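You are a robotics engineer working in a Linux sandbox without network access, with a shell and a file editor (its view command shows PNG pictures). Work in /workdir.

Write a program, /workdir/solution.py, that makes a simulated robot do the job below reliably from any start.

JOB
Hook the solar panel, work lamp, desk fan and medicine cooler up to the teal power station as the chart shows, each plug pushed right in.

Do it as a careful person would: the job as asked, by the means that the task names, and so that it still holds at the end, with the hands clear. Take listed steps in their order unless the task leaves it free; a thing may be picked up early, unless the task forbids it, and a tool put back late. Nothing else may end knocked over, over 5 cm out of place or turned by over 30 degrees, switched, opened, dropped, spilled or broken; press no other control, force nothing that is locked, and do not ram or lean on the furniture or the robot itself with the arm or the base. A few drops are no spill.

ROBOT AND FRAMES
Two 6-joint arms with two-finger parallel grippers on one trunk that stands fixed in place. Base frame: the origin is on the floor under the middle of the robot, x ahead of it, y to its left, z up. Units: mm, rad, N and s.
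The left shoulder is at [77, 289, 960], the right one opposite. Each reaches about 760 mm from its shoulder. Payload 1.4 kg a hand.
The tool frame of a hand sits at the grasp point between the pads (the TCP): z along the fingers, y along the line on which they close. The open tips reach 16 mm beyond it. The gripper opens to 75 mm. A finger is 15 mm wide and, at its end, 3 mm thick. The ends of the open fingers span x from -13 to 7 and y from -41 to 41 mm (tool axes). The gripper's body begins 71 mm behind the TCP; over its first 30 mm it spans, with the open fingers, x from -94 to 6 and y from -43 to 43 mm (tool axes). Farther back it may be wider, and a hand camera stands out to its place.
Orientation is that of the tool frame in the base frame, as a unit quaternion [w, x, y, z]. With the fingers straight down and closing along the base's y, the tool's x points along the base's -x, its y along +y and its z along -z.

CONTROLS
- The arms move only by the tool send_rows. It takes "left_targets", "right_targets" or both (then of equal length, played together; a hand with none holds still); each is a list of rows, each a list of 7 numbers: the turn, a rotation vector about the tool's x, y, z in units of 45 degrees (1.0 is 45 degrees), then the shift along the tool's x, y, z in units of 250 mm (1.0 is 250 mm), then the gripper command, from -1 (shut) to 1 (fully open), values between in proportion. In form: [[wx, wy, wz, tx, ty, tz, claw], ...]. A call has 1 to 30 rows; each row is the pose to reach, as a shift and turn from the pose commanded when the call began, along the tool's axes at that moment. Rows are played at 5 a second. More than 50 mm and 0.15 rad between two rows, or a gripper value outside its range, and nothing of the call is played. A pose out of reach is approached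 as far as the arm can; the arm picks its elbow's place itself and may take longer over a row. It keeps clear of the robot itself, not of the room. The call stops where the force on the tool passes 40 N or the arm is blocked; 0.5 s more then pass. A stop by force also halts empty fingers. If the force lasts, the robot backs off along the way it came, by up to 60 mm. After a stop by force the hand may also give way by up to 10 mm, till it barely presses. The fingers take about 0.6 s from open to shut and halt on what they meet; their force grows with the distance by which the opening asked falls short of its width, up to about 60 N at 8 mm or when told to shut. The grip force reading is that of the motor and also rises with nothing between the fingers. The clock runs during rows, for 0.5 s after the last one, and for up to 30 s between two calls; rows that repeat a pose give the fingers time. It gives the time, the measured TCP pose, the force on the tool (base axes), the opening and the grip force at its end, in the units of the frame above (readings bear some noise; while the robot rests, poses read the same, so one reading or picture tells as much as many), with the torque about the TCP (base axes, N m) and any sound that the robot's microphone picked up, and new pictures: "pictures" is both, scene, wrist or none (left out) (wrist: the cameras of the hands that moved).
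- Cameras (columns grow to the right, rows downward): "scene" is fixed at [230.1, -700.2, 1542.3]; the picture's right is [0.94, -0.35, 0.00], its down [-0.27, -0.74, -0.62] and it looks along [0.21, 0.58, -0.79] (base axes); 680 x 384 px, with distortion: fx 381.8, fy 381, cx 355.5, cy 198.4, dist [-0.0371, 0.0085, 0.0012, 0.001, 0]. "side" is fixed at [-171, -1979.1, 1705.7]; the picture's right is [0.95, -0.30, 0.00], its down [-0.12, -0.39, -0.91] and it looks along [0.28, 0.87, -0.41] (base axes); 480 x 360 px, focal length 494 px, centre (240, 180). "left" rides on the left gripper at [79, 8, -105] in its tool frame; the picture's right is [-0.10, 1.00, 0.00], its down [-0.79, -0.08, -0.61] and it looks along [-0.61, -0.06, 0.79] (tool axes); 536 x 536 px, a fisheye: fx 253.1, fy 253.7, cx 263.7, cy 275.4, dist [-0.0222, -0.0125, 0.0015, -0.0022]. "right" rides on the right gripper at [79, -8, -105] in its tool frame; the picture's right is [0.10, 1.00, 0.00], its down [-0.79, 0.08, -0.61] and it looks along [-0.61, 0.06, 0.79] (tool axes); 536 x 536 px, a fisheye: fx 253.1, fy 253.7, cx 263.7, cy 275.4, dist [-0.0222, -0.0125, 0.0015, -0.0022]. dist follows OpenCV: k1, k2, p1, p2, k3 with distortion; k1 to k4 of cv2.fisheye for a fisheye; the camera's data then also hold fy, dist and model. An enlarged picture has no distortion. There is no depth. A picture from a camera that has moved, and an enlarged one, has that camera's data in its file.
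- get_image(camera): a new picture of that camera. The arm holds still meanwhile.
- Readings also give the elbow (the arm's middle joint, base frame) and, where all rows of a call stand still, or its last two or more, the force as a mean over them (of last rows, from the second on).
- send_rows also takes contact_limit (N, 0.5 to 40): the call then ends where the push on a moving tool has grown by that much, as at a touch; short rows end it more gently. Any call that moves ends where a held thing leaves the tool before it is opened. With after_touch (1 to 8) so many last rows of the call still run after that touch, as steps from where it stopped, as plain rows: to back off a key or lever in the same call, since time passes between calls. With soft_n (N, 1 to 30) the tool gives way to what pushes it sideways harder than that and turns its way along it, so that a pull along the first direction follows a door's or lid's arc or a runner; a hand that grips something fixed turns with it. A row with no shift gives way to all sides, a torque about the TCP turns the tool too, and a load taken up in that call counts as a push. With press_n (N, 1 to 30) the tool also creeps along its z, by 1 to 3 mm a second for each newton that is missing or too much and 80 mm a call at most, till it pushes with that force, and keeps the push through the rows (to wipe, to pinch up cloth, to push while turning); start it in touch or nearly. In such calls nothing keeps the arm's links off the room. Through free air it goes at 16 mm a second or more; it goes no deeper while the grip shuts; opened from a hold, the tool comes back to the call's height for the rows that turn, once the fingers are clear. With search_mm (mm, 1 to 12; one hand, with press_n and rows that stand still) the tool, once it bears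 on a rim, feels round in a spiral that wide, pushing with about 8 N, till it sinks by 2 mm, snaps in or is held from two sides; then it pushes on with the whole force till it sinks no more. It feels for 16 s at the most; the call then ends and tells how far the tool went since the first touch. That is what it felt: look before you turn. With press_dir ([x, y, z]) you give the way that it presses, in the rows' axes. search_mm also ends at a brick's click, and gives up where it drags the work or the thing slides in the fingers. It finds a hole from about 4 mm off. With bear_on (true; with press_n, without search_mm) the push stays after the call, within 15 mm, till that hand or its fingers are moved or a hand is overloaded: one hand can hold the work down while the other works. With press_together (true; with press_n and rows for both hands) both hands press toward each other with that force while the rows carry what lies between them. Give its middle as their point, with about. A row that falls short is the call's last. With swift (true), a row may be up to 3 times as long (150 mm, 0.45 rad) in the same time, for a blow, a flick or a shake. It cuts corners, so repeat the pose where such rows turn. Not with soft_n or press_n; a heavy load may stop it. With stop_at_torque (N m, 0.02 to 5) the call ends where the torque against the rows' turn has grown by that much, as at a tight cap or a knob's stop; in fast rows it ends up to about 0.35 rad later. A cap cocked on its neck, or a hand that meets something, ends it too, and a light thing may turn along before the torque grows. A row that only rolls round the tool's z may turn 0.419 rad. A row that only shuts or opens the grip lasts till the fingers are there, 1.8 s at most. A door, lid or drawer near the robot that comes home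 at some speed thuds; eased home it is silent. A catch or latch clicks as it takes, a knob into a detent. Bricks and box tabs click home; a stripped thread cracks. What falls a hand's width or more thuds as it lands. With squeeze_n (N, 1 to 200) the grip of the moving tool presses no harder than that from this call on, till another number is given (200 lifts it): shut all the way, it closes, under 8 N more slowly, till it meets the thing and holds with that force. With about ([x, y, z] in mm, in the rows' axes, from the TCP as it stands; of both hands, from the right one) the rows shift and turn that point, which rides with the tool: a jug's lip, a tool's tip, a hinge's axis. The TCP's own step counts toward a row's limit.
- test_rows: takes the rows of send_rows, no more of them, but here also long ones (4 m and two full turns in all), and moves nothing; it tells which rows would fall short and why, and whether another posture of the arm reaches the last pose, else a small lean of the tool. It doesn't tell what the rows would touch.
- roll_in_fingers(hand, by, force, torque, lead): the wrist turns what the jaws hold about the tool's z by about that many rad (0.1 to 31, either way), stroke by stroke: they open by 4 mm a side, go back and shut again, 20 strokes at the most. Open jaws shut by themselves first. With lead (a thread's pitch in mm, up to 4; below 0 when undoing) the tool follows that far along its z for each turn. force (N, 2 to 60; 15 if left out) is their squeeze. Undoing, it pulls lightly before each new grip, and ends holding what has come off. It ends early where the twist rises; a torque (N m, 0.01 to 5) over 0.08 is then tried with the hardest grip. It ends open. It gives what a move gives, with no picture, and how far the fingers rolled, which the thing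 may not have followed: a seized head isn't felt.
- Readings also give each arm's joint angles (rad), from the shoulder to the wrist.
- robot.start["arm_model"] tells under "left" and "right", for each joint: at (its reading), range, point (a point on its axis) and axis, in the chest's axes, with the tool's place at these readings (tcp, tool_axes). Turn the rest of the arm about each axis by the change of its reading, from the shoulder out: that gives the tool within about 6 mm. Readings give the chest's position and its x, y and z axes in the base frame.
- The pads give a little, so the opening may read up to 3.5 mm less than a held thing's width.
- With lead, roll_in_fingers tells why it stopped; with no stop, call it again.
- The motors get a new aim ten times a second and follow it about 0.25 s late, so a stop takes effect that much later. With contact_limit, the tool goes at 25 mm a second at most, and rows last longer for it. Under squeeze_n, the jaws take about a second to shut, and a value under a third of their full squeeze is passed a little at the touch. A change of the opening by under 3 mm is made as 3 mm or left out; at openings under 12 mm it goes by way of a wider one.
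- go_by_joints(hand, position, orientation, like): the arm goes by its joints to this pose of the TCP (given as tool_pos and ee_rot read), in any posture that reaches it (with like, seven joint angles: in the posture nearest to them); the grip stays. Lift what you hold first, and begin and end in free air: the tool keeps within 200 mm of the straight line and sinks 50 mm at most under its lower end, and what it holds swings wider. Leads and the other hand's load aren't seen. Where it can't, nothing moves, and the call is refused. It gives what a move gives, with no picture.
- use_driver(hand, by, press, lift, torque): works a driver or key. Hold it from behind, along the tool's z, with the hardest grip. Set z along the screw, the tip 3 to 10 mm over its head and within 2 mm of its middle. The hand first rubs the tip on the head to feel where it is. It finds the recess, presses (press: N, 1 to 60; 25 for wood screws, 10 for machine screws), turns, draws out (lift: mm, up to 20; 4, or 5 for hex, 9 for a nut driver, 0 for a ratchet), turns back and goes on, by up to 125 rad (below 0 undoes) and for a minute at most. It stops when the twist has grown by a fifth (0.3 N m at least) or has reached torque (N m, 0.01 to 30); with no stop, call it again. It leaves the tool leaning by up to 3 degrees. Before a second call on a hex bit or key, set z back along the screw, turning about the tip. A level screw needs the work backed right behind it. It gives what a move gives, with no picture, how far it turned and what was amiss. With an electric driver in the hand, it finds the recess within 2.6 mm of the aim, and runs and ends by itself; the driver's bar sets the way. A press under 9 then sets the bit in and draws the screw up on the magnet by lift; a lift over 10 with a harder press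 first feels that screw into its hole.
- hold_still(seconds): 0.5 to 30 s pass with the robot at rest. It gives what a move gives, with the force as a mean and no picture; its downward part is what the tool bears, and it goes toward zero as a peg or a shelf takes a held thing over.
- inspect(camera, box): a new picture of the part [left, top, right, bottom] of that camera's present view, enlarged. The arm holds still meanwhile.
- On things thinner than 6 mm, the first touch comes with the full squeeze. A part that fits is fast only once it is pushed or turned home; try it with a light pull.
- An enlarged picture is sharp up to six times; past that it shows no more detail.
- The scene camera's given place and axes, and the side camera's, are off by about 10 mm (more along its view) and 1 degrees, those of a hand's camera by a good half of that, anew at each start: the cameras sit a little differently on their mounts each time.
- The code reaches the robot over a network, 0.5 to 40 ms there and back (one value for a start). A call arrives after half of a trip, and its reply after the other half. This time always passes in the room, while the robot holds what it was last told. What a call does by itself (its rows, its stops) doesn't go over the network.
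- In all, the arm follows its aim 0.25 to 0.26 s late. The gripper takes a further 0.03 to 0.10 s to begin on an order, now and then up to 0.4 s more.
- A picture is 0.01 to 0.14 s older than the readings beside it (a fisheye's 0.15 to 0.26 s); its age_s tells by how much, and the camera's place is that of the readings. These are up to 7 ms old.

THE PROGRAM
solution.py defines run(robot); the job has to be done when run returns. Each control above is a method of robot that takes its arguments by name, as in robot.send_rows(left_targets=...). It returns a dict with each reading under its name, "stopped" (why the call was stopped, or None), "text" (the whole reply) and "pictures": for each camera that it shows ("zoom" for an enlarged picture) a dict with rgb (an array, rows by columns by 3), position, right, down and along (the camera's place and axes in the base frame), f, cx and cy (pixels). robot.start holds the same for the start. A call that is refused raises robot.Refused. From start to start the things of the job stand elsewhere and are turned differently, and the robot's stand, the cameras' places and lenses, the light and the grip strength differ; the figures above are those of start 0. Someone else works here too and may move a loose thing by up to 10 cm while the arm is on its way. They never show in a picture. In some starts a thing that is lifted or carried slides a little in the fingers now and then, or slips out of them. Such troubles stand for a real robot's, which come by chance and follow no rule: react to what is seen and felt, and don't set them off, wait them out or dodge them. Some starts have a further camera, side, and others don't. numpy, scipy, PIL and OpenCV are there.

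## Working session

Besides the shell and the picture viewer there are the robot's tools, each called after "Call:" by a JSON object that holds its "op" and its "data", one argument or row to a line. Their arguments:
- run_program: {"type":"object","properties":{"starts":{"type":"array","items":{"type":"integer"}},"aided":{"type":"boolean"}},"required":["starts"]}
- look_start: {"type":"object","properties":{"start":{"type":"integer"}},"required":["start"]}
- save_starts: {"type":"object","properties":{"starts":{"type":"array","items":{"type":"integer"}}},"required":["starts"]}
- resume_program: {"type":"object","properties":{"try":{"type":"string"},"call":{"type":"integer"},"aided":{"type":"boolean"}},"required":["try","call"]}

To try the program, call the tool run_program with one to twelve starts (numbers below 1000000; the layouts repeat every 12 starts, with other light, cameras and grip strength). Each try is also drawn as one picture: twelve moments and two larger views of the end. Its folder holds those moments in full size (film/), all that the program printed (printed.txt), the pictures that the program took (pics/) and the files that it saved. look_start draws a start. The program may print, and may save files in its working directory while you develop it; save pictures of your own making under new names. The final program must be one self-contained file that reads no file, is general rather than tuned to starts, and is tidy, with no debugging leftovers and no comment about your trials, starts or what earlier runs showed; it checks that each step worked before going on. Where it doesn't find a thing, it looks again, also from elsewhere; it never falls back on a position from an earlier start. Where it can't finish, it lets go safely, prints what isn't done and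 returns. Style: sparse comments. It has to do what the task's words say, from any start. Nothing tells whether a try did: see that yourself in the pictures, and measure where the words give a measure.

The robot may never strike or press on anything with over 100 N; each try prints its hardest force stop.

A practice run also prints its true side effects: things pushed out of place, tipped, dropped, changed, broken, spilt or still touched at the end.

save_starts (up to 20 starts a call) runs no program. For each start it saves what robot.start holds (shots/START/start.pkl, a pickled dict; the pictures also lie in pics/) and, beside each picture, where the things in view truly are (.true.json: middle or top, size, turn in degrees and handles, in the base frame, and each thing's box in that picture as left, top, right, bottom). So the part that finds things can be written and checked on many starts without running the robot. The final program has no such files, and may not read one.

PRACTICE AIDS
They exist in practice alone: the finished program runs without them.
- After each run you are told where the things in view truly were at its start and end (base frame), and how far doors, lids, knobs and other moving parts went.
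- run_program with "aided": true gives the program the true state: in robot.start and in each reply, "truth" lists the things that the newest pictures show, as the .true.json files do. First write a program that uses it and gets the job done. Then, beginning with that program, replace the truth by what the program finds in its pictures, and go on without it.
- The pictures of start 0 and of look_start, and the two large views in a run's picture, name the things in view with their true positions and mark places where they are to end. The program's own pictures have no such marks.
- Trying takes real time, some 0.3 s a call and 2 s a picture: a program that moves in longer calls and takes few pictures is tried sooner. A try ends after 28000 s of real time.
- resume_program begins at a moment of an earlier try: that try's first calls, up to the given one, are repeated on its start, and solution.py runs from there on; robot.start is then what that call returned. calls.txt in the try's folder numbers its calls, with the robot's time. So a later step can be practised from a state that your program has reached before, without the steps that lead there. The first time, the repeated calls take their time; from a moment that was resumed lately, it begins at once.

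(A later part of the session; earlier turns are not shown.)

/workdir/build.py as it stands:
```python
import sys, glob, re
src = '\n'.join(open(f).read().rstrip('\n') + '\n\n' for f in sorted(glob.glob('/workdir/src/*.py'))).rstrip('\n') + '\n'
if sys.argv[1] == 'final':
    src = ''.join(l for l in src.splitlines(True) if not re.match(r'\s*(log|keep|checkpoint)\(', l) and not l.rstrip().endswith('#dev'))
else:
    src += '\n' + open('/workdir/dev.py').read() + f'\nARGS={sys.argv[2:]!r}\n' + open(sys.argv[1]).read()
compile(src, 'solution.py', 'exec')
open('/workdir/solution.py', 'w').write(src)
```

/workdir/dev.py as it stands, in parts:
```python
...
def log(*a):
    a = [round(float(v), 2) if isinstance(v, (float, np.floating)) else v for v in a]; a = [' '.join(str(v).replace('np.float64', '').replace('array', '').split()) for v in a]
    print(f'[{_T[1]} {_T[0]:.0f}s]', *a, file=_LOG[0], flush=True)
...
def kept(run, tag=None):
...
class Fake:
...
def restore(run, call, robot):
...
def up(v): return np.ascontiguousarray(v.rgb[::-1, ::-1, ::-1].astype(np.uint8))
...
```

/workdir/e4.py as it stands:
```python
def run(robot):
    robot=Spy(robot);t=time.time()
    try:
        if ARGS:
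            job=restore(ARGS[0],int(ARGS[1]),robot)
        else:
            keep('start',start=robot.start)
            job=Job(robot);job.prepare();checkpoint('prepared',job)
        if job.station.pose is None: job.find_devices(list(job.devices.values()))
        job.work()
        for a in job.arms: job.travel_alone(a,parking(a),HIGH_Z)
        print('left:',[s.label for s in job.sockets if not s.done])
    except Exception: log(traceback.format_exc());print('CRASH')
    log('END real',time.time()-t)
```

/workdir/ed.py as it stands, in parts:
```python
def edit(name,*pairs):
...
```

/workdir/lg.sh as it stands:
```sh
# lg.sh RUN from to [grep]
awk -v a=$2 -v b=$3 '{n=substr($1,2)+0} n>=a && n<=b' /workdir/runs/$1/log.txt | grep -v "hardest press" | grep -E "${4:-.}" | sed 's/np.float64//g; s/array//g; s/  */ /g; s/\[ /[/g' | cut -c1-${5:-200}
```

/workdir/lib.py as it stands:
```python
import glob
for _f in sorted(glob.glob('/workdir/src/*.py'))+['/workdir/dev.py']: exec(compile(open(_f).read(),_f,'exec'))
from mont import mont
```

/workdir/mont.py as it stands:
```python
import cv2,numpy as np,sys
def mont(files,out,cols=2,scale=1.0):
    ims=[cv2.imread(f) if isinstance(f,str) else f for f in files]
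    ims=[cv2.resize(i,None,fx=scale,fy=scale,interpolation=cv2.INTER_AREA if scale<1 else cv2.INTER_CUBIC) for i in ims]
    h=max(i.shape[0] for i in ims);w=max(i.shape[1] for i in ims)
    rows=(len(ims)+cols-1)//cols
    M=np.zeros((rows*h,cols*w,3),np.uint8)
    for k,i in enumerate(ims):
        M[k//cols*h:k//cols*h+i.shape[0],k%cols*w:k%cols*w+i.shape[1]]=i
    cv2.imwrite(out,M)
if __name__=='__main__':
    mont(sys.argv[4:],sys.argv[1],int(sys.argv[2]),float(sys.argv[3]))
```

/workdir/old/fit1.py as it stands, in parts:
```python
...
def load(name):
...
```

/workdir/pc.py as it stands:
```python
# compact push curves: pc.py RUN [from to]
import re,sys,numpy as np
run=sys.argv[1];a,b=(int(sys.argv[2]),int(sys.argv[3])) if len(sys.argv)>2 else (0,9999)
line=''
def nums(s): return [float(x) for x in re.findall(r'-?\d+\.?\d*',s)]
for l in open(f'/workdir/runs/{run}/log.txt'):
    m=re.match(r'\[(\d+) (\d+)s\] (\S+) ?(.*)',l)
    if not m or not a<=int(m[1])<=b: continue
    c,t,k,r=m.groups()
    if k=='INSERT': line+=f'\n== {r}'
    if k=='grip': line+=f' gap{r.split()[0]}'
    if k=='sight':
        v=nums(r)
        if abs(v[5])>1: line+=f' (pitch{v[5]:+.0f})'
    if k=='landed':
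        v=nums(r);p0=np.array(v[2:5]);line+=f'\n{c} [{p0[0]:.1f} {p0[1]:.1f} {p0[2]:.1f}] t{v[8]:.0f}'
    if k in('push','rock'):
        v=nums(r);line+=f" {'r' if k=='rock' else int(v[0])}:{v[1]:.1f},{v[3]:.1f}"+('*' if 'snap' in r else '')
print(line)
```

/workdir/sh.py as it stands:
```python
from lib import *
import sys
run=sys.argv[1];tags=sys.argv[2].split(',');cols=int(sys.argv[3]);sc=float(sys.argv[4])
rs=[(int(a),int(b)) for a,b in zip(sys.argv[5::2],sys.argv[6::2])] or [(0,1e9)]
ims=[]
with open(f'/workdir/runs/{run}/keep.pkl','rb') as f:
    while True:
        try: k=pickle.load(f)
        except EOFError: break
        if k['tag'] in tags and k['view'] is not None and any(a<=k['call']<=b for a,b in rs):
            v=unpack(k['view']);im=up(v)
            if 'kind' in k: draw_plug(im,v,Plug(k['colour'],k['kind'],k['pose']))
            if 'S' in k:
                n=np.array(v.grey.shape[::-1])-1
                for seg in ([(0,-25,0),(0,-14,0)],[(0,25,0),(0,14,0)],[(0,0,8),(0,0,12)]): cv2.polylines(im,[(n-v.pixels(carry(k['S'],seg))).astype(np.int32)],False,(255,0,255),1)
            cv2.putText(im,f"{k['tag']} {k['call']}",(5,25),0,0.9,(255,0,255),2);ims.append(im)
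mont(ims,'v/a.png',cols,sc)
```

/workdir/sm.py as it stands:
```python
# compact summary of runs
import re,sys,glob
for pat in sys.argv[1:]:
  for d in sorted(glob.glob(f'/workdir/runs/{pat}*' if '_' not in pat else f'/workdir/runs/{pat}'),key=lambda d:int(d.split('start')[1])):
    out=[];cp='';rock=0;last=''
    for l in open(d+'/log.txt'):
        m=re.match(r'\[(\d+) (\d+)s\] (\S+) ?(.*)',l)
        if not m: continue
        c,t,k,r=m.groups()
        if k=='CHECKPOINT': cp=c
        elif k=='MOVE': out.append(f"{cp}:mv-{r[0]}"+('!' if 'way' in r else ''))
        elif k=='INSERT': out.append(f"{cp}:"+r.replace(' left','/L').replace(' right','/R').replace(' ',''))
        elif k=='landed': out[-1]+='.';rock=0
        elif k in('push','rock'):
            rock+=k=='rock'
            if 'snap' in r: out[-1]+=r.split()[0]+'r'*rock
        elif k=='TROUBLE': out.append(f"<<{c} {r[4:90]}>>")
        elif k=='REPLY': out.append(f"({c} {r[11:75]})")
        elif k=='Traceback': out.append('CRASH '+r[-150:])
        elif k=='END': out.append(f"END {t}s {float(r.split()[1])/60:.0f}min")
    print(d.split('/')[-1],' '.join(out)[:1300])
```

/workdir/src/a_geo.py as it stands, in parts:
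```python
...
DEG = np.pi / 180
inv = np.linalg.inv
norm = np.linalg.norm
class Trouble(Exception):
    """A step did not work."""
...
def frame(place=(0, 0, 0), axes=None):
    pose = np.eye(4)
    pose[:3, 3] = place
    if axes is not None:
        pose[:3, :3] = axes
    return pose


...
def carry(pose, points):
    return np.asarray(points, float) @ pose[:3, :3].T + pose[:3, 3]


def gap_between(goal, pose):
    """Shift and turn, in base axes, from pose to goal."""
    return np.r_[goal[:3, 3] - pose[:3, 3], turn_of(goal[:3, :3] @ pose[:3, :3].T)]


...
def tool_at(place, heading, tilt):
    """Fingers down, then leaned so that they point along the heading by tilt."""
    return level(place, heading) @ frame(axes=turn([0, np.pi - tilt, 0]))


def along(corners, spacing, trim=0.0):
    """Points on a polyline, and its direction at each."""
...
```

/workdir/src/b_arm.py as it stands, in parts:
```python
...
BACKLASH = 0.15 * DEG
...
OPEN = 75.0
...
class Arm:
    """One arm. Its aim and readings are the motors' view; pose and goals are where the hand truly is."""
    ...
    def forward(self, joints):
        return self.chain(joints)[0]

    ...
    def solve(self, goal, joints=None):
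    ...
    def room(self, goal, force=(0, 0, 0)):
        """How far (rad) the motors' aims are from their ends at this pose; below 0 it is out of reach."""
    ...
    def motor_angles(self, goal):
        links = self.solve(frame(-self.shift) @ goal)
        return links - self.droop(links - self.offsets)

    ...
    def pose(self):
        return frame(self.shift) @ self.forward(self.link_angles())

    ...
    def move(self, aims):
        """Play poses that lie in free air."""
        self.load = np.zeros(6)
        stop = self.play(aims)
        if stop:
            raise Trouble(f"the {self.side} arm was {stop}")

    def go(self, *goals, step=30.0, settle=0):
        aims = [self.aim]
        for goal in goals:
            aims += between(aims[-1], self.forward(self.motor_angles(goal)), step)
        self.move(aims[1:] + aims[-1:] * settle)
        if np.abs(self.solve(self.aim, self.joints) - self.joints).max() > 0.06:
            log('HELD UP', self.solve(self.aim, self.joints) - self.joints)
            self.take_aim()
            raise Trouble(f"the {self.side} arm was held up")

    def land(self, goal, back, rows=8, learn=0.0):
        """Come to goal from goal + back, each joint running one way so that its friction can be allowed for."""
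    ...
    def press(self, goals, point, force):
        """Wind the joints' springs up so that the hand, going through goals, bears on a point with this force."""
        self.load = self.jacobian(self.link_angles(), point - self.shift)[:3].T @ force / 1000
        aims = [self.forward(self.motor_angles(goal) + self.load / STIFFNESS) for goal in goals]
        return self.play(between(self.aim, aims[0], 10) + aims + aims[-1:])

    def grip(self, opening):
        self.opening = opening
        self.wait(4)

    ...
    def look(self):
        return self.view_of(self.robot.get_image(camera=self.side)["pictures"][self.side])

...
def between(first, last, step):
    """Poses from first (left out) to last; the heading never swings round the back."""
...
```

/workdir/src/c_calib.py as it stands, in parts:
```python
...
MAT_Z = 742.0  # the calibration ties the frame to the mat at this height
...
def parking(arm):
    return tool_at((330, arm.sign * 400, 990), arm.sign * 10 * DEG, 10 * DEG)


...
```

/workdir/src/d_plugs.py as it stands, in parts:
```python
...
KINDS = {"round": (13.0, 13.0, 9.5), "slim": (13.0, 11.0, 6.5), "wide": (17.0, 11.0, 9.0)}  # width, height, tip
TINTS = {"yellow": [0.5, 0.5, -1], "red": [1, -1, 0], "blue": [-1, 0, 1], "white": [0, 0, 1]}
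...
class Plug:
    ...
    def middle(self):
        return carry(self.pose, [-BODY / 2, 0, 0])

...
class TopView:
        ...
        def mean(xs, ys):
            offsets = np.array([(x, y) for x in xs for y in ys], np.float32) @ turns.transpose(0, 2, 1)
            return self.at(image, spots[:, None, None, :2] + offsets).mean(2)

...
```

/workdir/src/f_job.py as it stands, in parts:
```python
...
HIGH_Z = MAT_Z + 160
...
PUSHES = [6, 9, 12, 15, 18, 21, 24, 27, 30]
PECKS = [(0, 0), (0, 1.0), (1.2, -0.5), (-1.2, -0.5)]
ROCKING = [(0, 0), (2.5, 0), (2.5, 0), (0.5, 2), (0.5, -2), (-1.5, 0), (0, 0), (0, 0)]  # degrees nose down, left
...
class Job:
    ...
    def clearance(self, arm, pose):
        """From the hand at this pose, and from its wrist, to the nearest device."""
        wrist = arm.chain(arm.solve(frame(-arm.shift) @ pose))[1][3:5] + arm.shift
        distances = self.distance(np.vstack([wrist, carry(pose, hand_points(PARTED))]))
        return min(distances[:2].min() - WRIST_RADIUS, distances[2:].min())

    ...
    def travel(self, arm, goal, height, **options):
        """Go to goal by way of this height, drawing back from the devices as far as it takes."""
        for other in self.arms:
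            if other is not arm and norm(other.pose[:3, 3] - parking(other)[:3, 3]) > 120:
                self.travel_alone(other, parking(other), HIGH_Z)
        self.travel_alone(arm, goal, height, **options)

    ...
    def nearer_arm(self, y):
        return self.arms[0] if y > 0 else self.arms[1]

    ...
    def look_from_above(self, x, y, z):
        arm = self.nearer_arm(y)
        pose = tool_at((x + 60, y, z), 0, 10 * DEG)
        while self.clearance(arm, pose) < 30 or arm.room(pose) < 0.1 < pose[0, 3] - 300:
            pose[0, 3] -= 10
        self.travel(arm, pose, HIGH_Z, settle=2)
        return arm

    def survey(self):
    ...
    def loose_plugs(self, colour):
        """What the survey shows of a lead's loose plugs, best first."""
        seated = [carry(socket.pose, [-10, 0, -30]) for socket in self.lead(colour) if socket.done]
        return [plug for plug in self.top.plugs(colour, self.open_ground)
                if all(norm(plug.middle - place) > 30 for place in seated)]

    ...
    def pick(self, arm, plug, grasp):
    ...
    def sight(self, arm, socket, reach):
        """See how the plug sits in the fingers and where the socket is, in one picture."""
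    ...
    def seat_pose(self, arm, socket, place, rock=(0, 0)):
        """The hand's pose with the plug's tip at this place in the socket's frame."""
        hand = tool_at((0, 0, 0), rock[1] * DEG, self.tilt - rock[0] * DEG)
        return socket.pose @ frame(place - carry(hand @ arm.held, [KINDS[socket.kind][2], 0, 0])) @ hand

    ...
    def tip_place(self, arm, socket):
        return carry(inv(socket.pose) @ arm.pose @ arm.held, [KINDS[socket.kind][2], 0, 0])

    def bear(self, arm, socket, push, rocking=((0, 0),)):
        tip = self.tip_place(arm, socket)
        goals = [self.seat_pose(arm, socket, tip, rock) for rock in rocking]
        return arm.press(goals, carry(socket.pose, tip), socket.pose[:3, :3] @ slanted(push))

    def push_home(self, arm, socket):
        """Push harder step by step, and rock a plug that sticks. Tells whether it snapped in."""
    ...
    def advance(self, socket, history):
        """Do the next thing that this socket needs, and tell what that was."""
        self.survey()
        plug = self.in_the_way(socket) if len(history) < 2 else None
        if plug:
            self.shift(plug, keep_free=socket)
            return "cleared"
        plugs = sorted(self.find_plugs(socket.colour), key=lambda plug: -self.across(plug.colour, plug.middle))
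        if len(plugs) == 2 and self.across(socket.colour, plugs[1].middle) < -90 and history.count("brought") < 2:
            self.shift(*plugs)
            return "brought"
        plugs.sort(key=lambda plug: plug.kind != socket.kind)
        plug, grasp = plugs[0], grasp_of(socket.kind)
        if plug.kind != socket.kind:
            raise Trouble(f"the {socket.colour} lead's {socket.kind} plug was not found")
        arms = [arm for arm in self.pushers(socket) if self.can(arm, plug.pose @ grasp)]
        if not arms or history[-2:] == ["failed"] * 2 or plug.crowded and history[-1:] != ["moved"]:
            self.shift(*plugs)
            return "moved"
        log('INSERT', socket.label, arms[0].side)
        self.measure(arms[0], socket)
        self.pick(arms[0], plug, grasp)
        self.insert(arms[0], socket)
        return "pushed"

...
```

View /workdir/runs/018_start0/film.png

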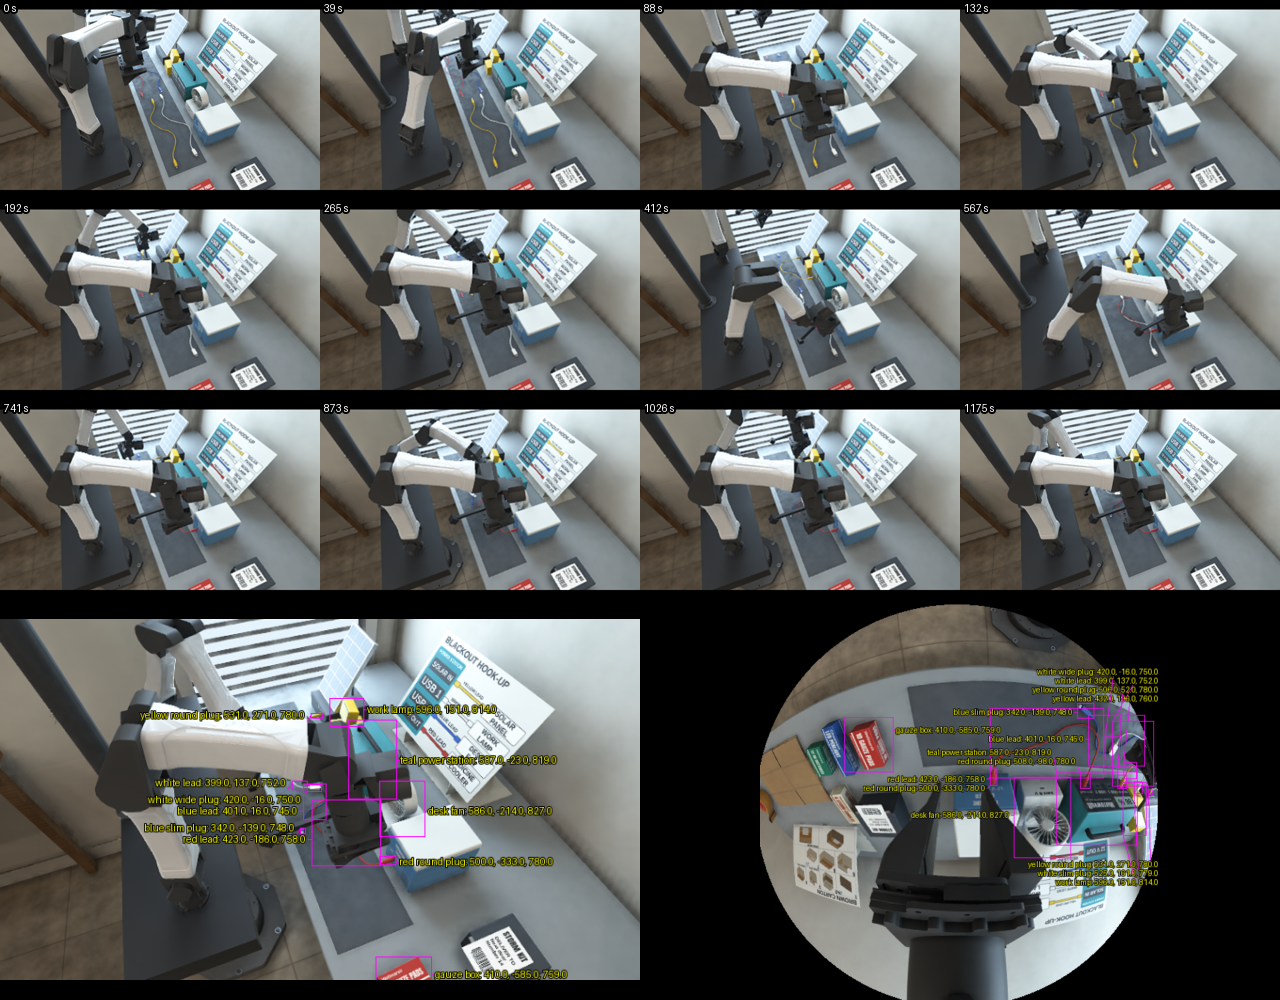

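```bash
cd /workdir && bash lg.sh 018_start0 480 491 . 110; sed -n '403,413p' runs/018_start0/calls.txt | tr '\n' ';'; cat > t9.py <<'E'
from lib import *
import pickle
st=pickle.load(open('shots/0/start.pkl','rb'))
job=restore('018_start0',363,Fake(st))
for (x,y) in ((444,0),(456,-436),(430,-52)):
    arm=job.nearer_arm(y+.1);pose = tool_at((x + 60, y, HIGH_Z), 0, 10 * DEG)
    while job.clearance(arm, pose) < 30 or arm.room(pose) < 0.1 < pose[0, 3] - 300: pose[0, 3] -= 10
    print(pose[:3,3],arm.motor_angles(pose),arm.room(pose))
    print([round(arm.motor_angles(p)[2],2) for p in between(parking(arm),pose,30)][-6:],[round(arm.motor_angles(p)[3],2) for p in between(parking(arm),pose,30)][-6:])
E
python3 t9.py | sed 's/np.float64//g'; for s in 0 1 2; do python3 pc.py 018_start$s | grep -A1 -E "USB|FAN|LAMP" | cut -c1-200; done
```

```text
[480 948s] landed (0, 0) [0.12 -0.57 0.16] [0.01 0.07 -0.05] tilt 44.67 clear 7.03
[481 950s] push 6 [0.15 0.35 0.55] [-4.96 0.87 0.73] 
[482 951s] push 9 [1.88 1.89 0.84] [-6.16 0.27 0.39] 
[483 952s] push 12 [2.84 3.14 0.11] [-9.94 0.32 2.31] 
[484 953s] push 15 [3.68 3.99 -0.72] [-12.49 0.28 4.29] 
[485 955s] push 18 [4.23 4.84 -1.21] [-14.89 -0.23 7.38] 
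[488 960s] HELD UP [0.02 -0.04 0.03 0.1 -0.01 0.02]
[489 961s] TROUBLE the left arm was held up
403 774.4 s get_image;404 777.6 s send_rows;405 777.6 s get_image;406 781.4 s send_rows;407 784.7 s send_rows;408 784.7 s get_image;409 787.7 s send_rows;410 787.7 s get_image;411 790.1 s send_rows;412 795.1 s send_rows;413 795.9 s go_by_joints;[484.   0. 902.] [0.63 1.01 0.58 1.26 1.69 0.59] 0.1816154489248082
[(1.46), (1.36), (1.23), (1.08), (0.88), (0.58)] [(0.96), (0.98), (1.01), (1.06), (1.13), (1.26)]
[ 466. -436.  902.] [-0.28  0.64  1.26  1.07  1.53 -0.33] 0.46333375218125883
[(1.66), (1.61), (1.54), (1.46), (1.37), (1.26)] [(1.15), (1.12), (1.09), (1.07), (1.06), (1.07)]
[470. -52. 902.] [0.55 1.   0.62 1.36 1.67 0.49] 0.16731947756232524
[(1.45), (1.35), (1.23), (1.09), (0.9), (0.62)] [(1.1), (1.11), (1.14), (1.18), (1.25), (1.36)]
== LAMP 5 V left gap12.0
392 [1.5 -1.5 -0.7] t43 6:1.8,0.3 9:2.5,0.6 12:3.6,0.3 15:6.7,0.1* gap12.1 gap15.9
== USB 1 left gap15.9
480 [0.1 -0.6 0.2] t45 6:0.1,0.6 9:1.9,0.8 12:2.8,0.1 15:3.7,-0.7 18:4.2,-1.2 gap15.9
== USB 1 left gap16.4 (pitch+3) gap16.8
== USB 1 left gap16.1 (pitch+15) (pitch+5)
== LAMP 5 V left gap12.1 (pitch-1)
318 [0.7 -0.5 0.0] t44 6:1.1,0.2 9:1.6,0.5 r:2.9,0.2 12:2.9,-0.1 r:4.1,-0.2 15:4.0,-0.4 r:6.7,-0.4* gap12.2
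== USB 1 left gap16.0 (pitch+1)
378 [0.5 -0.5 0.1] t45 6:1.0,0.4 9:2.8,0.1 12:3.9,-0.3 15:5.0,-0.2 18:5.2,-1.0 r:8.8,-0.9* gap12.2
== FAN 5 V right gap12.2
441 [-1.1 0.8 -0.3] t44 6:-0.8,-0.0 9:-0.3,-0.2 r:-0.1,-0.3 12:-0.2,-0.4 r:0.2,-0.5 15:0.4,-0.8 r:1.0,-0.9 18:0.8,-1.1 r:2.0,-1.1 21:1.9,-1.4 r:4.9,-1.3*
== USB 2 right gap16.0 (pitch+1)
483 [1.4 1.6 -0.9] t44 6:2.6,-0.0 9:3.8,-0.5 12:4.5,-0.8 15:5.9,-1.0 18:6.8,-1.3 21:8.9,-1.7 24:11.2,-1.9*
== LAMP 5 V left gap12.0 (pitch+3)
322 [1.1 -0.8 0.1] t47 6:1.6,0.1 9:2.5,-0.1 12:3.7,-0.4 15:4.4,-0.5 18:5.7,-0.8 21:8.6,-0.9*
== USB 1 left gap16.2 (pitch+2)
359 [0.7 -1.3 -0.0] t45 6:3.1,1.0 9:4.4,0.2 12:6.1,-0.2 15:7.3,-0.4 18:11.4,-0.6* gap12.0
== FAN 5 V right gap12.0
422 [1.6 0.5 0.8] t44 6:1.7,-0.3 9:2.9,-0.8 12:3.6,-1.1 15:3.5,-1.3 r:4.4,-1.1 18:4.6,-1.4 r:5.7,-1.5 21:5.6,-1.7 r:8.6,-1.3*
== USB 2 right gap16.2
463 [1.3 1.3 -0.5] t43 6:3.6,-0.8 9:4.6,-1.1 12:5.6,-1.4 15:8.2,-1.5 18:10.9,-1.8*
```

```bash
cd /workdir && python3 sh.py 018_start0 own,plug 5 0.45 444 590
```

```text
(no output)
```

View /workdir/v/a.png

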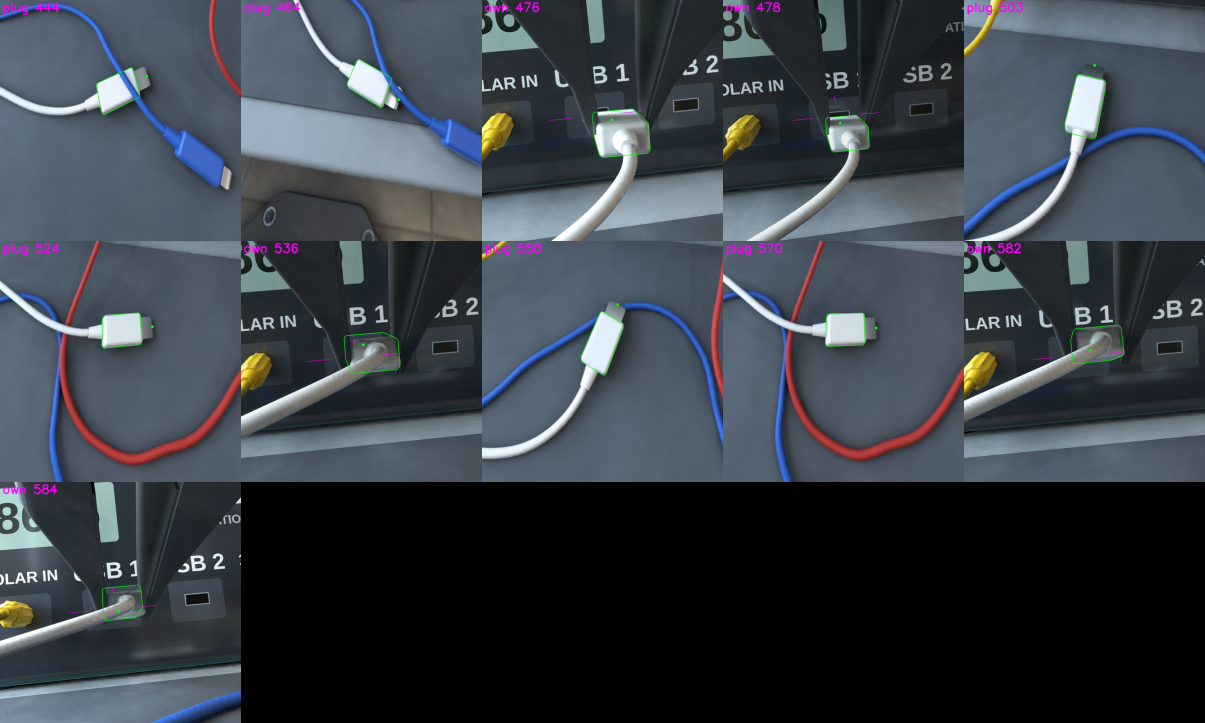

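```bash
cd /workdir && python3 - <<'E'
from lib import *
ks=[k for k in kept('018_start0','own') if k['call'] in(476,536,582)]
ims=[cv2.resize(up(k['view'])[150:390,180:420],None,fx=1.7,fy=1.7,interpolation=cv2.INTER_CUBIC) for k in ks]
cv2.imwrite('v/a.png',(255*(np.hstack(ims)/255.)**0.7).astype(np.uint8))
E
```

```text
(no output)
```

View /workdir/v/a.png

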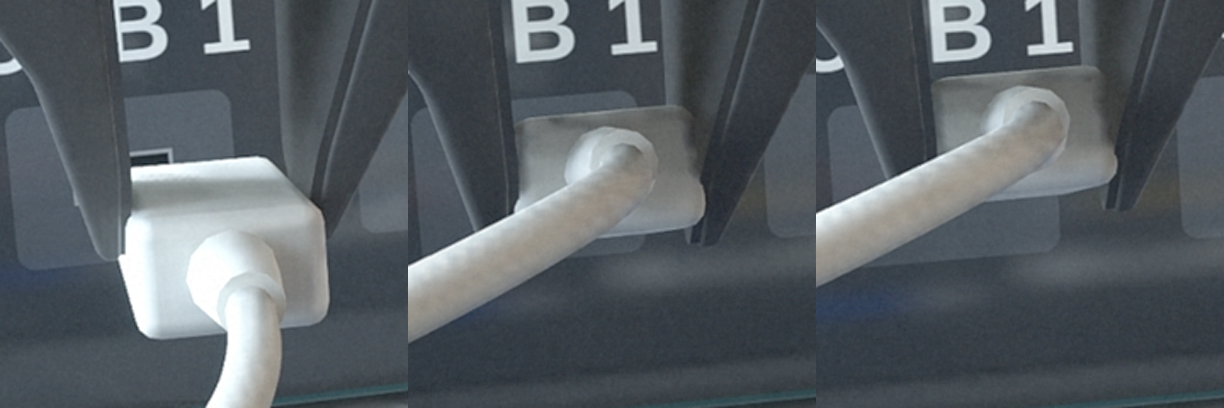

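```bash
cd /workdir && cat ed.py && cat > p.py <<'E'
from ed import edit
edit('b',
("        self.opening = OPEN\n","        self.opening, self.squeeze = OPEN, FULL_SQUEEZE\n"),
("OPEN = 75.0\n","OPEN = 75.0\nFULL_SQUEEZE = 200\n"),
("send_rows(**{self.side","send_rows(squeeze_n=self.squeeze, **{self.side"),
('''        self.move(aims[1:] + aims[-1:] * settle)
''','''        self.move(self.paced(aims[1:]) + aims[-1:] * settle)
'''),
('''    def go(self,''','''    def paced(self, aims):
        """These poses with more between them where a joint would turn too fast."""
        joints, poses = self.solve(self.aim, self.joints), []
        for aim in aims:
            ahead = self.solve(aim, joints)
            steps = np.linspace(joints, ahead, int(np.abs(ahead - joints).max() / 0.17) + 2)
            poses += [self.forward(step) for step in steps[1:]]
            joints = ahead
        return poses

    def go(self,'''),
('''    def grip(self, opening):
        self.opening = opening
''','''    def grip(self, opening, squeeze=FULL_SQUEEZE):
        self.opening, self.squeeze = opening, squeeze
'''))
edit('f',
("PUSHES = [6, 9, 12, 15, 18, 21, 24, 27, 30]\n","PUSHES = [6, 9, 12, 15, 17, 19, 21, 23, 25, 27, 29, 31]\nDOWN = {\"round\": 3, \"slim\": 10, \"wide\": 6}  # N; more would turn the plug in the fingers\n"),
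("def slanted(push):","def slanted(push, kind):"),
("-min(push, 2) - 0.85 * max(push - 8, 0)])","-min(min(push, 2) + 0.85 * max(push - 8, 0), DOWN[kind])])"),
("slanted(25))","slanted(25, socket.kind))"),
("@ slanted(push))","@ slanted(push, socket.kind))"),
('''        for back in (0, 20, 40, 70, 100):''','''        room = min(0.15, *(arm.room(pose) - 0.02 for pose in ends))
        for back in (0, 20, 40, 70, 100):'''),
("if all(self.clearance(arm, pose) > margin for pose in poses):","if all(self.clearance(arm, pose) > margin and arm.room(pose) > room for pose in poses):"),
('''        self.area = np.array([np.min(places''','''        places = [place for place in places if abs(place[0] - np.median(places, 0)[0]) < 120]
        self.area = np.array([np.min(places'''),
("arm.room(pose) < 0.1 < pose[0, 3] - 300","arm.room(pose) < 0.25 < pose[0, 3] - x"),
('''    def survey(self):
        posts = np.linspace(self.area[1, 1] - 60, self.area[0, 1] + 60, 4)
        views = [self.look_from_above(self.area[:, 0].mean(), y, MAT_Z + 200).look() for y in posts]
''','''    def survey(self, elsewhere):
        posts = np.linspace(self.area[1, 1] - 60, self.area[0, 1] + 60, 5 if elsewhere else 4)
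        x = self.area[:, 0].mean() - (60 if elsewhere else 25)
        views = [self.look_from_above(x, y, MAT_Z + 200).look() for y in posts]
'''),
("for x in range(-28, 1, 2) for side","for x in range(-22, -5, 2) for side"),
("beside)) > 0.6) > 8","beside)) > 0.6) > 5"),
('''        here, options = plug.middle[:2], []
''','''        here, options = plug.middle[:2], []
        others = [other.middle[:2] for colour in TINTS if colour != plug.colour
                  for other in self.loose_plugs(colour)[:2] if other.score > 0.7]
'''),
('''            pulled = min(''','''            cord = np.linspace(spot, here - 80 * plug.pose[:2, 0], 30)
            merit -= sum(1.5 * max(35 - norm(cord - other, axis=1).min(), 0) for other in others)
            pulled = min('''),
('''    def pick(self, arm, plug, grasp):''','''        log('grip', arm.gap''','''    def pick(self, arm, plug, grasp, flatten=False):
        goal = plug.pose @ grasp
        first = plug.pose @ frame([1.5, 0, 3.5] if flatten else [0, 0, 0]) @ grasp
        self.travel(arm, frame([0, 0, 45]) @ first, MAT_Z + 100)
        arm.land(frame([0, 0, 16]) @ first, (0, 0, 20), 6, learn=0.8)
        arm.land(first, (0, 0, 20), 6)
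        log('down', carry(inv(plug.pose), arm.pose[:3, 3]) - grasp[:3, 3], gap_between(arm.pose, goal)[3:] / DEG)
        if arm.pose[2, 3] > first[2, 3] + 5:
            raise Trouble(f"something is in the way beside the {plug.colour} plug")
        if flatten:  # the cord may hold one end up: fingers that slide down its sides press the plug flat
            arm.grip(0, 4)
            arm.press([frame(np.r_[arm.pose[:2, 3], goal[2, 3]], goal[:3, :3])] * 2, plug.middle, (0, 0, -8))
            log('flat', carry(inv(plug.pose), arm.pose[:3, 3]) - grasp[:3, 3], gap_between(arm.pose, goal)[3:] / DEG, arm.force, arm.gap)
        arm.grip(0)
'''),
('''        tips = []
        for push in PUSHES:''','''        for less in (push''','''        tips = []
        for push in PUSHES:
            stop = self.bear(arm, socket, push)
            log('push', push, self.tip_place(arm, socket), arm.force, arm.heard)
            stuck = push >= 15 or tips and self.tip_place(arm, socket)[0] < tips[-1][0] + 0.55
            if stuck and not (stop or arm.snapped):
                stop = self.bear(arm, socket, push, ROCKING)
                log('rock', push, self.tip_place(arm, socket), arm.force, arm.heard)
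            tips.append(self.tip_place(arm, socket))
            gain = tips[-1] - tips[0]
            missed = gain[0] < 1 and (push >= 15 or norm(gain[1:]) > 4) or norm(gain[1:]) > 9
            if arm.snapped or stop or missed or tips[-1][0] > KINDS[socket.kind][2] + 6:
                break
'''),
('''            arm.go(self.seat_pose(arm, socket, (-25, 0, 0)), step=5, settle=2)
''','''            self.draw_back(arm, socket)
'''),
('''    def free_hands(self):''','''    def draw_back(self, arm, socket):
        """In a loose grip the plug stays in line with its socket and does not drag the device along."""
        arm.grip(0, 12)
        arm.go(self.seat_pose(arm, socket, (-20, 0, 0)), step=4, settle=2)
        arm.grip(0)
        log('drawn', self.tip_place(arm, socket))

    def free_hands(self):'''),
("        self.survey()\n","        self.survey(elsewhere=history.count(\"failed\") % 2)\n"),
)
E
python3 p.py && sed -n '/def pick/,/def lay/p' src/f_job.py | tail -14 && python3 build.py e4.py 018_start0 513
```

```text
def edit(name,*pairs):
    import glob
    p=glob.glob(f'/workdir/src/{name}_*.py')[0] if len(name)==1 else '/workdir/'+name;s=open(p).read()
    for pr in pairs:
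        if len(pr)==3:
            a=s.index(pr[0]);b=s.index(pr[1],a) if pr[1] else len(s);s=s[:a]+pr[2]+s[b:]
        else:
            assert pr[0] in s,pr[0]
            s=s.replace(*pr)
    open(p,'w').write(s)
            arm.grip(0, 4)
            arm.press([frame(np.r_[arm.pose[:2, 3], goal[2, 3]], goal[:3, :3])] * 2, plug.middle, (0, 0, -8))
            log('flat', carry(inv(plug.pose), arm.pose[:3, 3]) - grasp[:3, 3], gap_between(arm.pose, goal)[3:] / DEG, arm.force, arm.gap)
        arm.grip(0)
        log('grip', arm.gap, gap_between(arm.pose, goal)[:3])
        if abs(arm.gap + 1 - KINDS[plug.kind][0]) > 1.3:
            raise Trouble(f"the fingers did not close on the {plug.colour} plug alone")
        hand = arm.pose
        x, _, z = carry(inv(hand), plug.pose[:3, 3])
        ahead = unit(hand[:3, :3].T @ plug.pose[:3, 0] * [1, 0, 1])
        left = np.array([0, np.sign(grasp[1, 1]), 0])
        arm.held = frame([x, 0, z], np.c_[ahead, left, np.cross(ahead, left)])

    def lay(self, arm, goal):
```

```bash
cd /workdir && cat > p.py <<'E'
from ed import edit
edit('b',("        aims = [self.aim]\n","        self.load, aims = np.zeros(6), [self.aim]\n"),
('''free air."""
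        self.load = np.zeros(6)
''','''free air."""
'''))
edit('f',("self.pick(arms[0], plug, grasp)","self.pick(arms[0], plug, grasp, flatten=True)"))
edit('e4.py',("            job=restore(","            Arm.squeeze=200;job=restore("))
E
python3 p.py && python3 build.py e4.py 018_start0 513
```

```text
(no output)
```

Call:
{"op": "resume_program", "data": {
  "try": "018_start0",
  "call": 513
}}

```text
start 0: the program ran to its end; ended at 1412 s after 209 calls; force stops 0; side effects: none; picture: runs/019_start0/film.png
truly, at the start (base frame, mm): yellow lead middle [366.0, -251.0, 744.0]; yellow round plug middle [376.0, -63.0, 748.0], turned -3.0 degrees; yellow round plug middle [356.0, -440.0, 748.0], turned 177.0 degrees; white lead middle [448.0, -234.0, 744.0]; white slim plug middle [435.0, -47.0, 747.0], turned 4.0 degrees; white wide plug middle [460.0, -423.0, 747.0], turned -176.0 degrees; blue lead middle [433.0, 201.0, 744.0]; blue wide plug middle [418.0, 389.0, 747.0], turned 5.0 degrees; blue slim plug middle [448.0, 14.0, 747.0], turned -176.0 degrees; red lead middle [332.0, 199.0, 744.0]; red round plug middle [331.0, 388.0, 748.0], turned 0.0 degrees; red round plug middle [332.0, 10.0, 748.0], turned -180.0 degrees; work lamp middle [596.0, 151.0, 814.0], turned -98.0 degrees; teal power station middle [611.0, -28.0, 819.0], turned -91.0 degrees; solar panel middle [631.0, 302.0, 883.0], turned -90.0 degrees; desk fan middle [586.0, -214.0, 827.0], turned -89.0 degrees
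truly, at the end (base frame, mm): yellow lead middle [432.0, 196.0, 760.0]; yellow round plug middle [531.0, 271.0, 780.0], turned -90.0 degrees; yellow round plug middle [507.0, 52.0, 780.0], turned -90.0 degrees; white lead middle [427.0, 129.0, 759.0]; white slim plug middle [525.0, 161.0, 779.0], turned -101.0 degrees; white wide plug middle [507.0, 2.0, 780.0], turned -90.0 degrees; blue lead middle [419.0, -97.0, 761.0]; blue wide plug middle [508.0, -48.0, 780.0], turned -90.0 degrees; blue slim plug middle [516.0, -216.0, 780.0], turned -88.0 degrees; red lead middle [424.0, -186.0, 758.0]; red round plug middle [508.0, -99.0, 780.0], turned -89.0 degrees; red round plug middle [500.0, -333.0, 780.0], turned -90.0 degrees; gauze box middle [410.0, -585.0, 759.0], turned 3.0 degrees; medicine cooler middle [600.0, -353.0, 804.0], turned -90.0 degrees; desk fan middle [587.0, -214.0, 827.0], turned -89.0 degrees; solar panel middle [631.0, 302.0, 883.0], turned -90.0 degrees
left: []
```

```bash
cd /workdir && python3 sm.py 019; python3 pc.py 019_start0; bash lg.sh 019_start0 0 999 "down|flat|grip|sight" 130; python3 build.py e4.py
```

```text
019_start0 513:USB1/L.17rrr 555:mv-b 578:FAN5V/R....12 662:USB2/R.17rr END 1412s 8min

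== USB 1 left gap16.1 (pitch+5)
542 [-0.1 -0.3 -1.3] t49 6:0.5,0.5 9:1.4,0.8 12:1.9,0.3 r:3.2,-0.1 15:3.8,-0.2 r:5.1,-0.0 17:5.7,-0.1 r:8.3,-0.2* gap12.1
== FAN 5 V right gap12.1
609 [1.9 1.6 -2.0] t45 6:1.8,-2.3 9:1.9,-2.6 r:2.1,-2.6 12:1.9,-2.7 r:2.2,-2.9 15:2.1,-2.9 r:2.1,-2.9
626 [2.2 2.0 -0.6] t44 6:2.4,-2.3 9:2.4,-2.9 r:2.6,-6.0
639 [2.4 2.8 -2.2] t43 6:3.3,-2.8 9:3.4,-3.0 r:3.8,-5.0 12:3.8,-9.8 r:3.5,-15.4
654 [3.4 0.4 -1.5] t43 6:6.2,-0.8 9:7.2,-1.0 12:10.7,-1.0*
== USB 2 right gap16.1
691 [-0.4 1.5 -0.3] t45 6:-0.6,-0.2 9:1.2,-0.7 12:2.5,-0.7 15:3.6,-1.1 r:4.5,-1.2 17:4.3,-1.2 r:7.7,-1.1*
[532 1060s] down [0.55 -0.25 1.9 ] [0.33 0.08 -0.11]
[534 1064s] flat [0.49 -1.1 -1.56] [0.04 0.21 -0.02] [0.58 -1.38 5.68] 16.7
[535 1066s] grip 16.1 [-1.35 -0.89 -1.84]
[538 1074s] sight 0.7 [1.73 0.21 -0.77 0. 5.47 -0.22]
[540 1077s] sight 0.72 [0.54 -0.1 0.08 0. -0.3 -0.53]
[573 1142s] down [0.26 1.84 -0.36] [-0.11 0.1 0.65]
[574 1144s] grip 12.1 [1.77 -1.02 -0.95]
[599 1197s] down [-0.21 0.87 1.23] [0.12 0.5 0.41]
[601 1201s] flat [-0.33 3.1 0.05] [0.15 1.22 0.58] [-2. -1.11 8.68] 12.7
[602 1202s] grip 12.1 [3.18 0.51 0.03]
[605 1211s] sight 0.8 [-0.15 0.28 -0.2 0. 1. 0.47]
[607 1213s] sight 0.8 [0.27 0.11 -0.01 0. -0.06 0.11]
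[622 1239s] sight 0.8 [0.27 0.24 0.12 0. -0.64 0.42]
[624 1242s] sight 0.8 [0.56 -0.02 -0.01 0. -0.29 -0.04]
[635 1260s] sight 0.79 [0.44 0.21 -0.11 0. 0.1 0.35]
[637 1263s] sight 0.8 [0.56 0. -0.09 0. -0.36 0.01]
[650 1286s] sight 0.8 [0.61 0.06 -0.09 -0. 0.05 0.06]
[652 1288s] sight 0.8 [0.35 0.05 -0.05 0. -0.23 -0.04]
[682 1346s] down [-0.13 -1.75 1.74] [-0.27 0.06 0.19]
[684 1350s] flat [1.86 -0.98 -0.56] [-0.23 0.14 0.68] [-2.95 -2.04 10.59] 16.8
[685 1352s] grip 16.1 [1.55 1.09 -0.55]
[687 1358s] sight 0.84 [-0.17 0.31 0.14 -0. 0.49 0.3 ]
[689 1360s] sight 0.85 [-0.47 0.05 -0.12 -0. 0.54 0.06]
```

```bash
cd /workdir
cat > ls.py <<'E'
import re,sys,glob,numpy as np
np.set_printoptions(precision=2,suppress=True)
def nums(s): return [float(x) for x in re.findall(r'-?\d+\.?\d*',s)]
R={'left':[],'right':[]}
for pat in sys.argv[1:]:
  for d in glob.glob(f'/workdir/runs/{pat}*'):
    re_=[]
    for l in open(d+'/log.txt'):
        m=re.match(r'\[(\d+) (\d+)s\] (\S+) ?(.*)',l)
        if not m: continue
        c,t,k,r=m.groups()
        if k=='INSERT': side=r.split()[-1]
        if k=='rehearsal': re_.append(nums(r))
        if k=='landed':
            v=nums(r);p=np.array(v[:2]);R[side].append(np.r_[re_[-2][1:3]-p,re_[-1][1:3]-p,v[3:5]-p])
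for s,v in R.items(): v=np.array(v);print(s,len(v),'med',np.median(v,0),'mad',1.48*np.median(np.abs(v-np.median(v,0)),0))
E
python3 ls.py 018 019; bash lg.sh 019_start0 603 655 "rehears|landed|follow" 100
```

```text
left 41 med [-1.16 -0.46 -0.73  0.13 -0.83 -0.18] mad [0.62 1.29 0.73 0.86 0.65 0.47]
right 26 med [ 1.21 -0.11  0.2  -0.29  0.91 -0.49] mad [1.22 1.26 1.24 0.93 0.93 0.73]
[605 1211s] follow 0.7 -0.55 0.96
[606 1213s] rehearsal [1.36 5.21 4.19]
[607 1213s] follow -0.1 0.18 0.94
[608 1216s] rehearsal [-2.62 1.95 0.38]
[609 1218s] landed (0, 0) [1.95 1.57 -1.99] [-0.06 0.14 0.38] tilt 44.53 clear 9.44
[622 1239s] follow 0.07 0.35 0.93
[623 1242s] rehearsal [-3.15 1.56 1.23]
[624 1242s] follow 0.02 -0.25 0.95
[625 1244s] rehearsal [-3.34 1.64 0.86]
[626 1247s] landed (0, 1.0) [2.16 2.05 -0.64] [-0.14 0.21 0.2 ] tilt 43.59 clear 10.16
[635 1260s] follow -0.25 0.3 0.96
[636 1263s] rehearsal [-4.29 3.05 -0.66]
[637 1263s] follow 0.29 -0.47 0.93
[638 1266s] rehearsal [-5.43 0.95 -3.28]
[639 1268s] landed (1.2, -0.5) [2.39 2.8 -2.22] [-0.03 0.39 0.26] tilt 43.33 clear 11.12
[650 1286s] follow -0.5 0.59 0.95
[651 1288s] rehearsal [-6.42 0.17 -3.21]
[652 1288s] follow 0.17 -0.96 0.91
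[653 1291s] rehearsal [-5.66 -1.41 -3.04]
[654 1293s] landed (-1.2, -0.5) [3.37 0.39 -1.5 ] [-0.04 0.17 0.19] tilt 43.15 clear 12.05
```

```bash
cd /workdir && cat > p.py <<'E'
from ed import edit
edit('b',("        run_up = self.way","        end[0] -= self.way[0] * BACKLASH\n        run_up = self.way"))
edit('f',('''        for y, z in PECKS:''','''            if self.push_home(''','''        for peck in PECKS:
            self.sight(arm, socket, 7)
            for learn in (1.0, 0.6, 0.6):
                if norm(self.approach(arm, socket, (-4 - 6 * learn, *peck), learn)) < 1.5:
                    break
            self.sight(arm, socket, 3)
            self.approach(arm, socket, (-6, *peck), 0.5)
            arm.heard, miss = "", np.zeros(2)
            for _ in range(3):
                miss = self.approach(arm, socket, (2, *(peck - miss / 2))) - miss / 2
                if norm(miss) < 1.4:
                    break
            log('landed', peck, self.tip_place(arm, socket), gap_between(arm.pose, self.seat_pose(arm, socket, (0, 0, 0)))[3:] / DEG, 'tilt', self.tilt / DEG, 'clear', self.clearance(arm, self.seat_pose(arm, socket, (KINDS[socket.kind][2], 0, 0))))
'''),
('''    def bear(self''','''    def approach(self, arm, socket, place, learn=0.0):
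        """Bring the plug's tip along the socket's axis to this place. Returns by how much it missed sideways."""
        arm.land(self.seat_pose(arm, socket, place), -20 * socket.pose[:3, 0], learn=learn)
        log('rehearsal' if learn else 'approach', self.tip_place(arm, socket))
        return (self.tip_place(arm, socket) - place)[1:]

    def bear(self'''))
E
python3 p.py && python3 build.py e4.py
```

```text
(no output)
```

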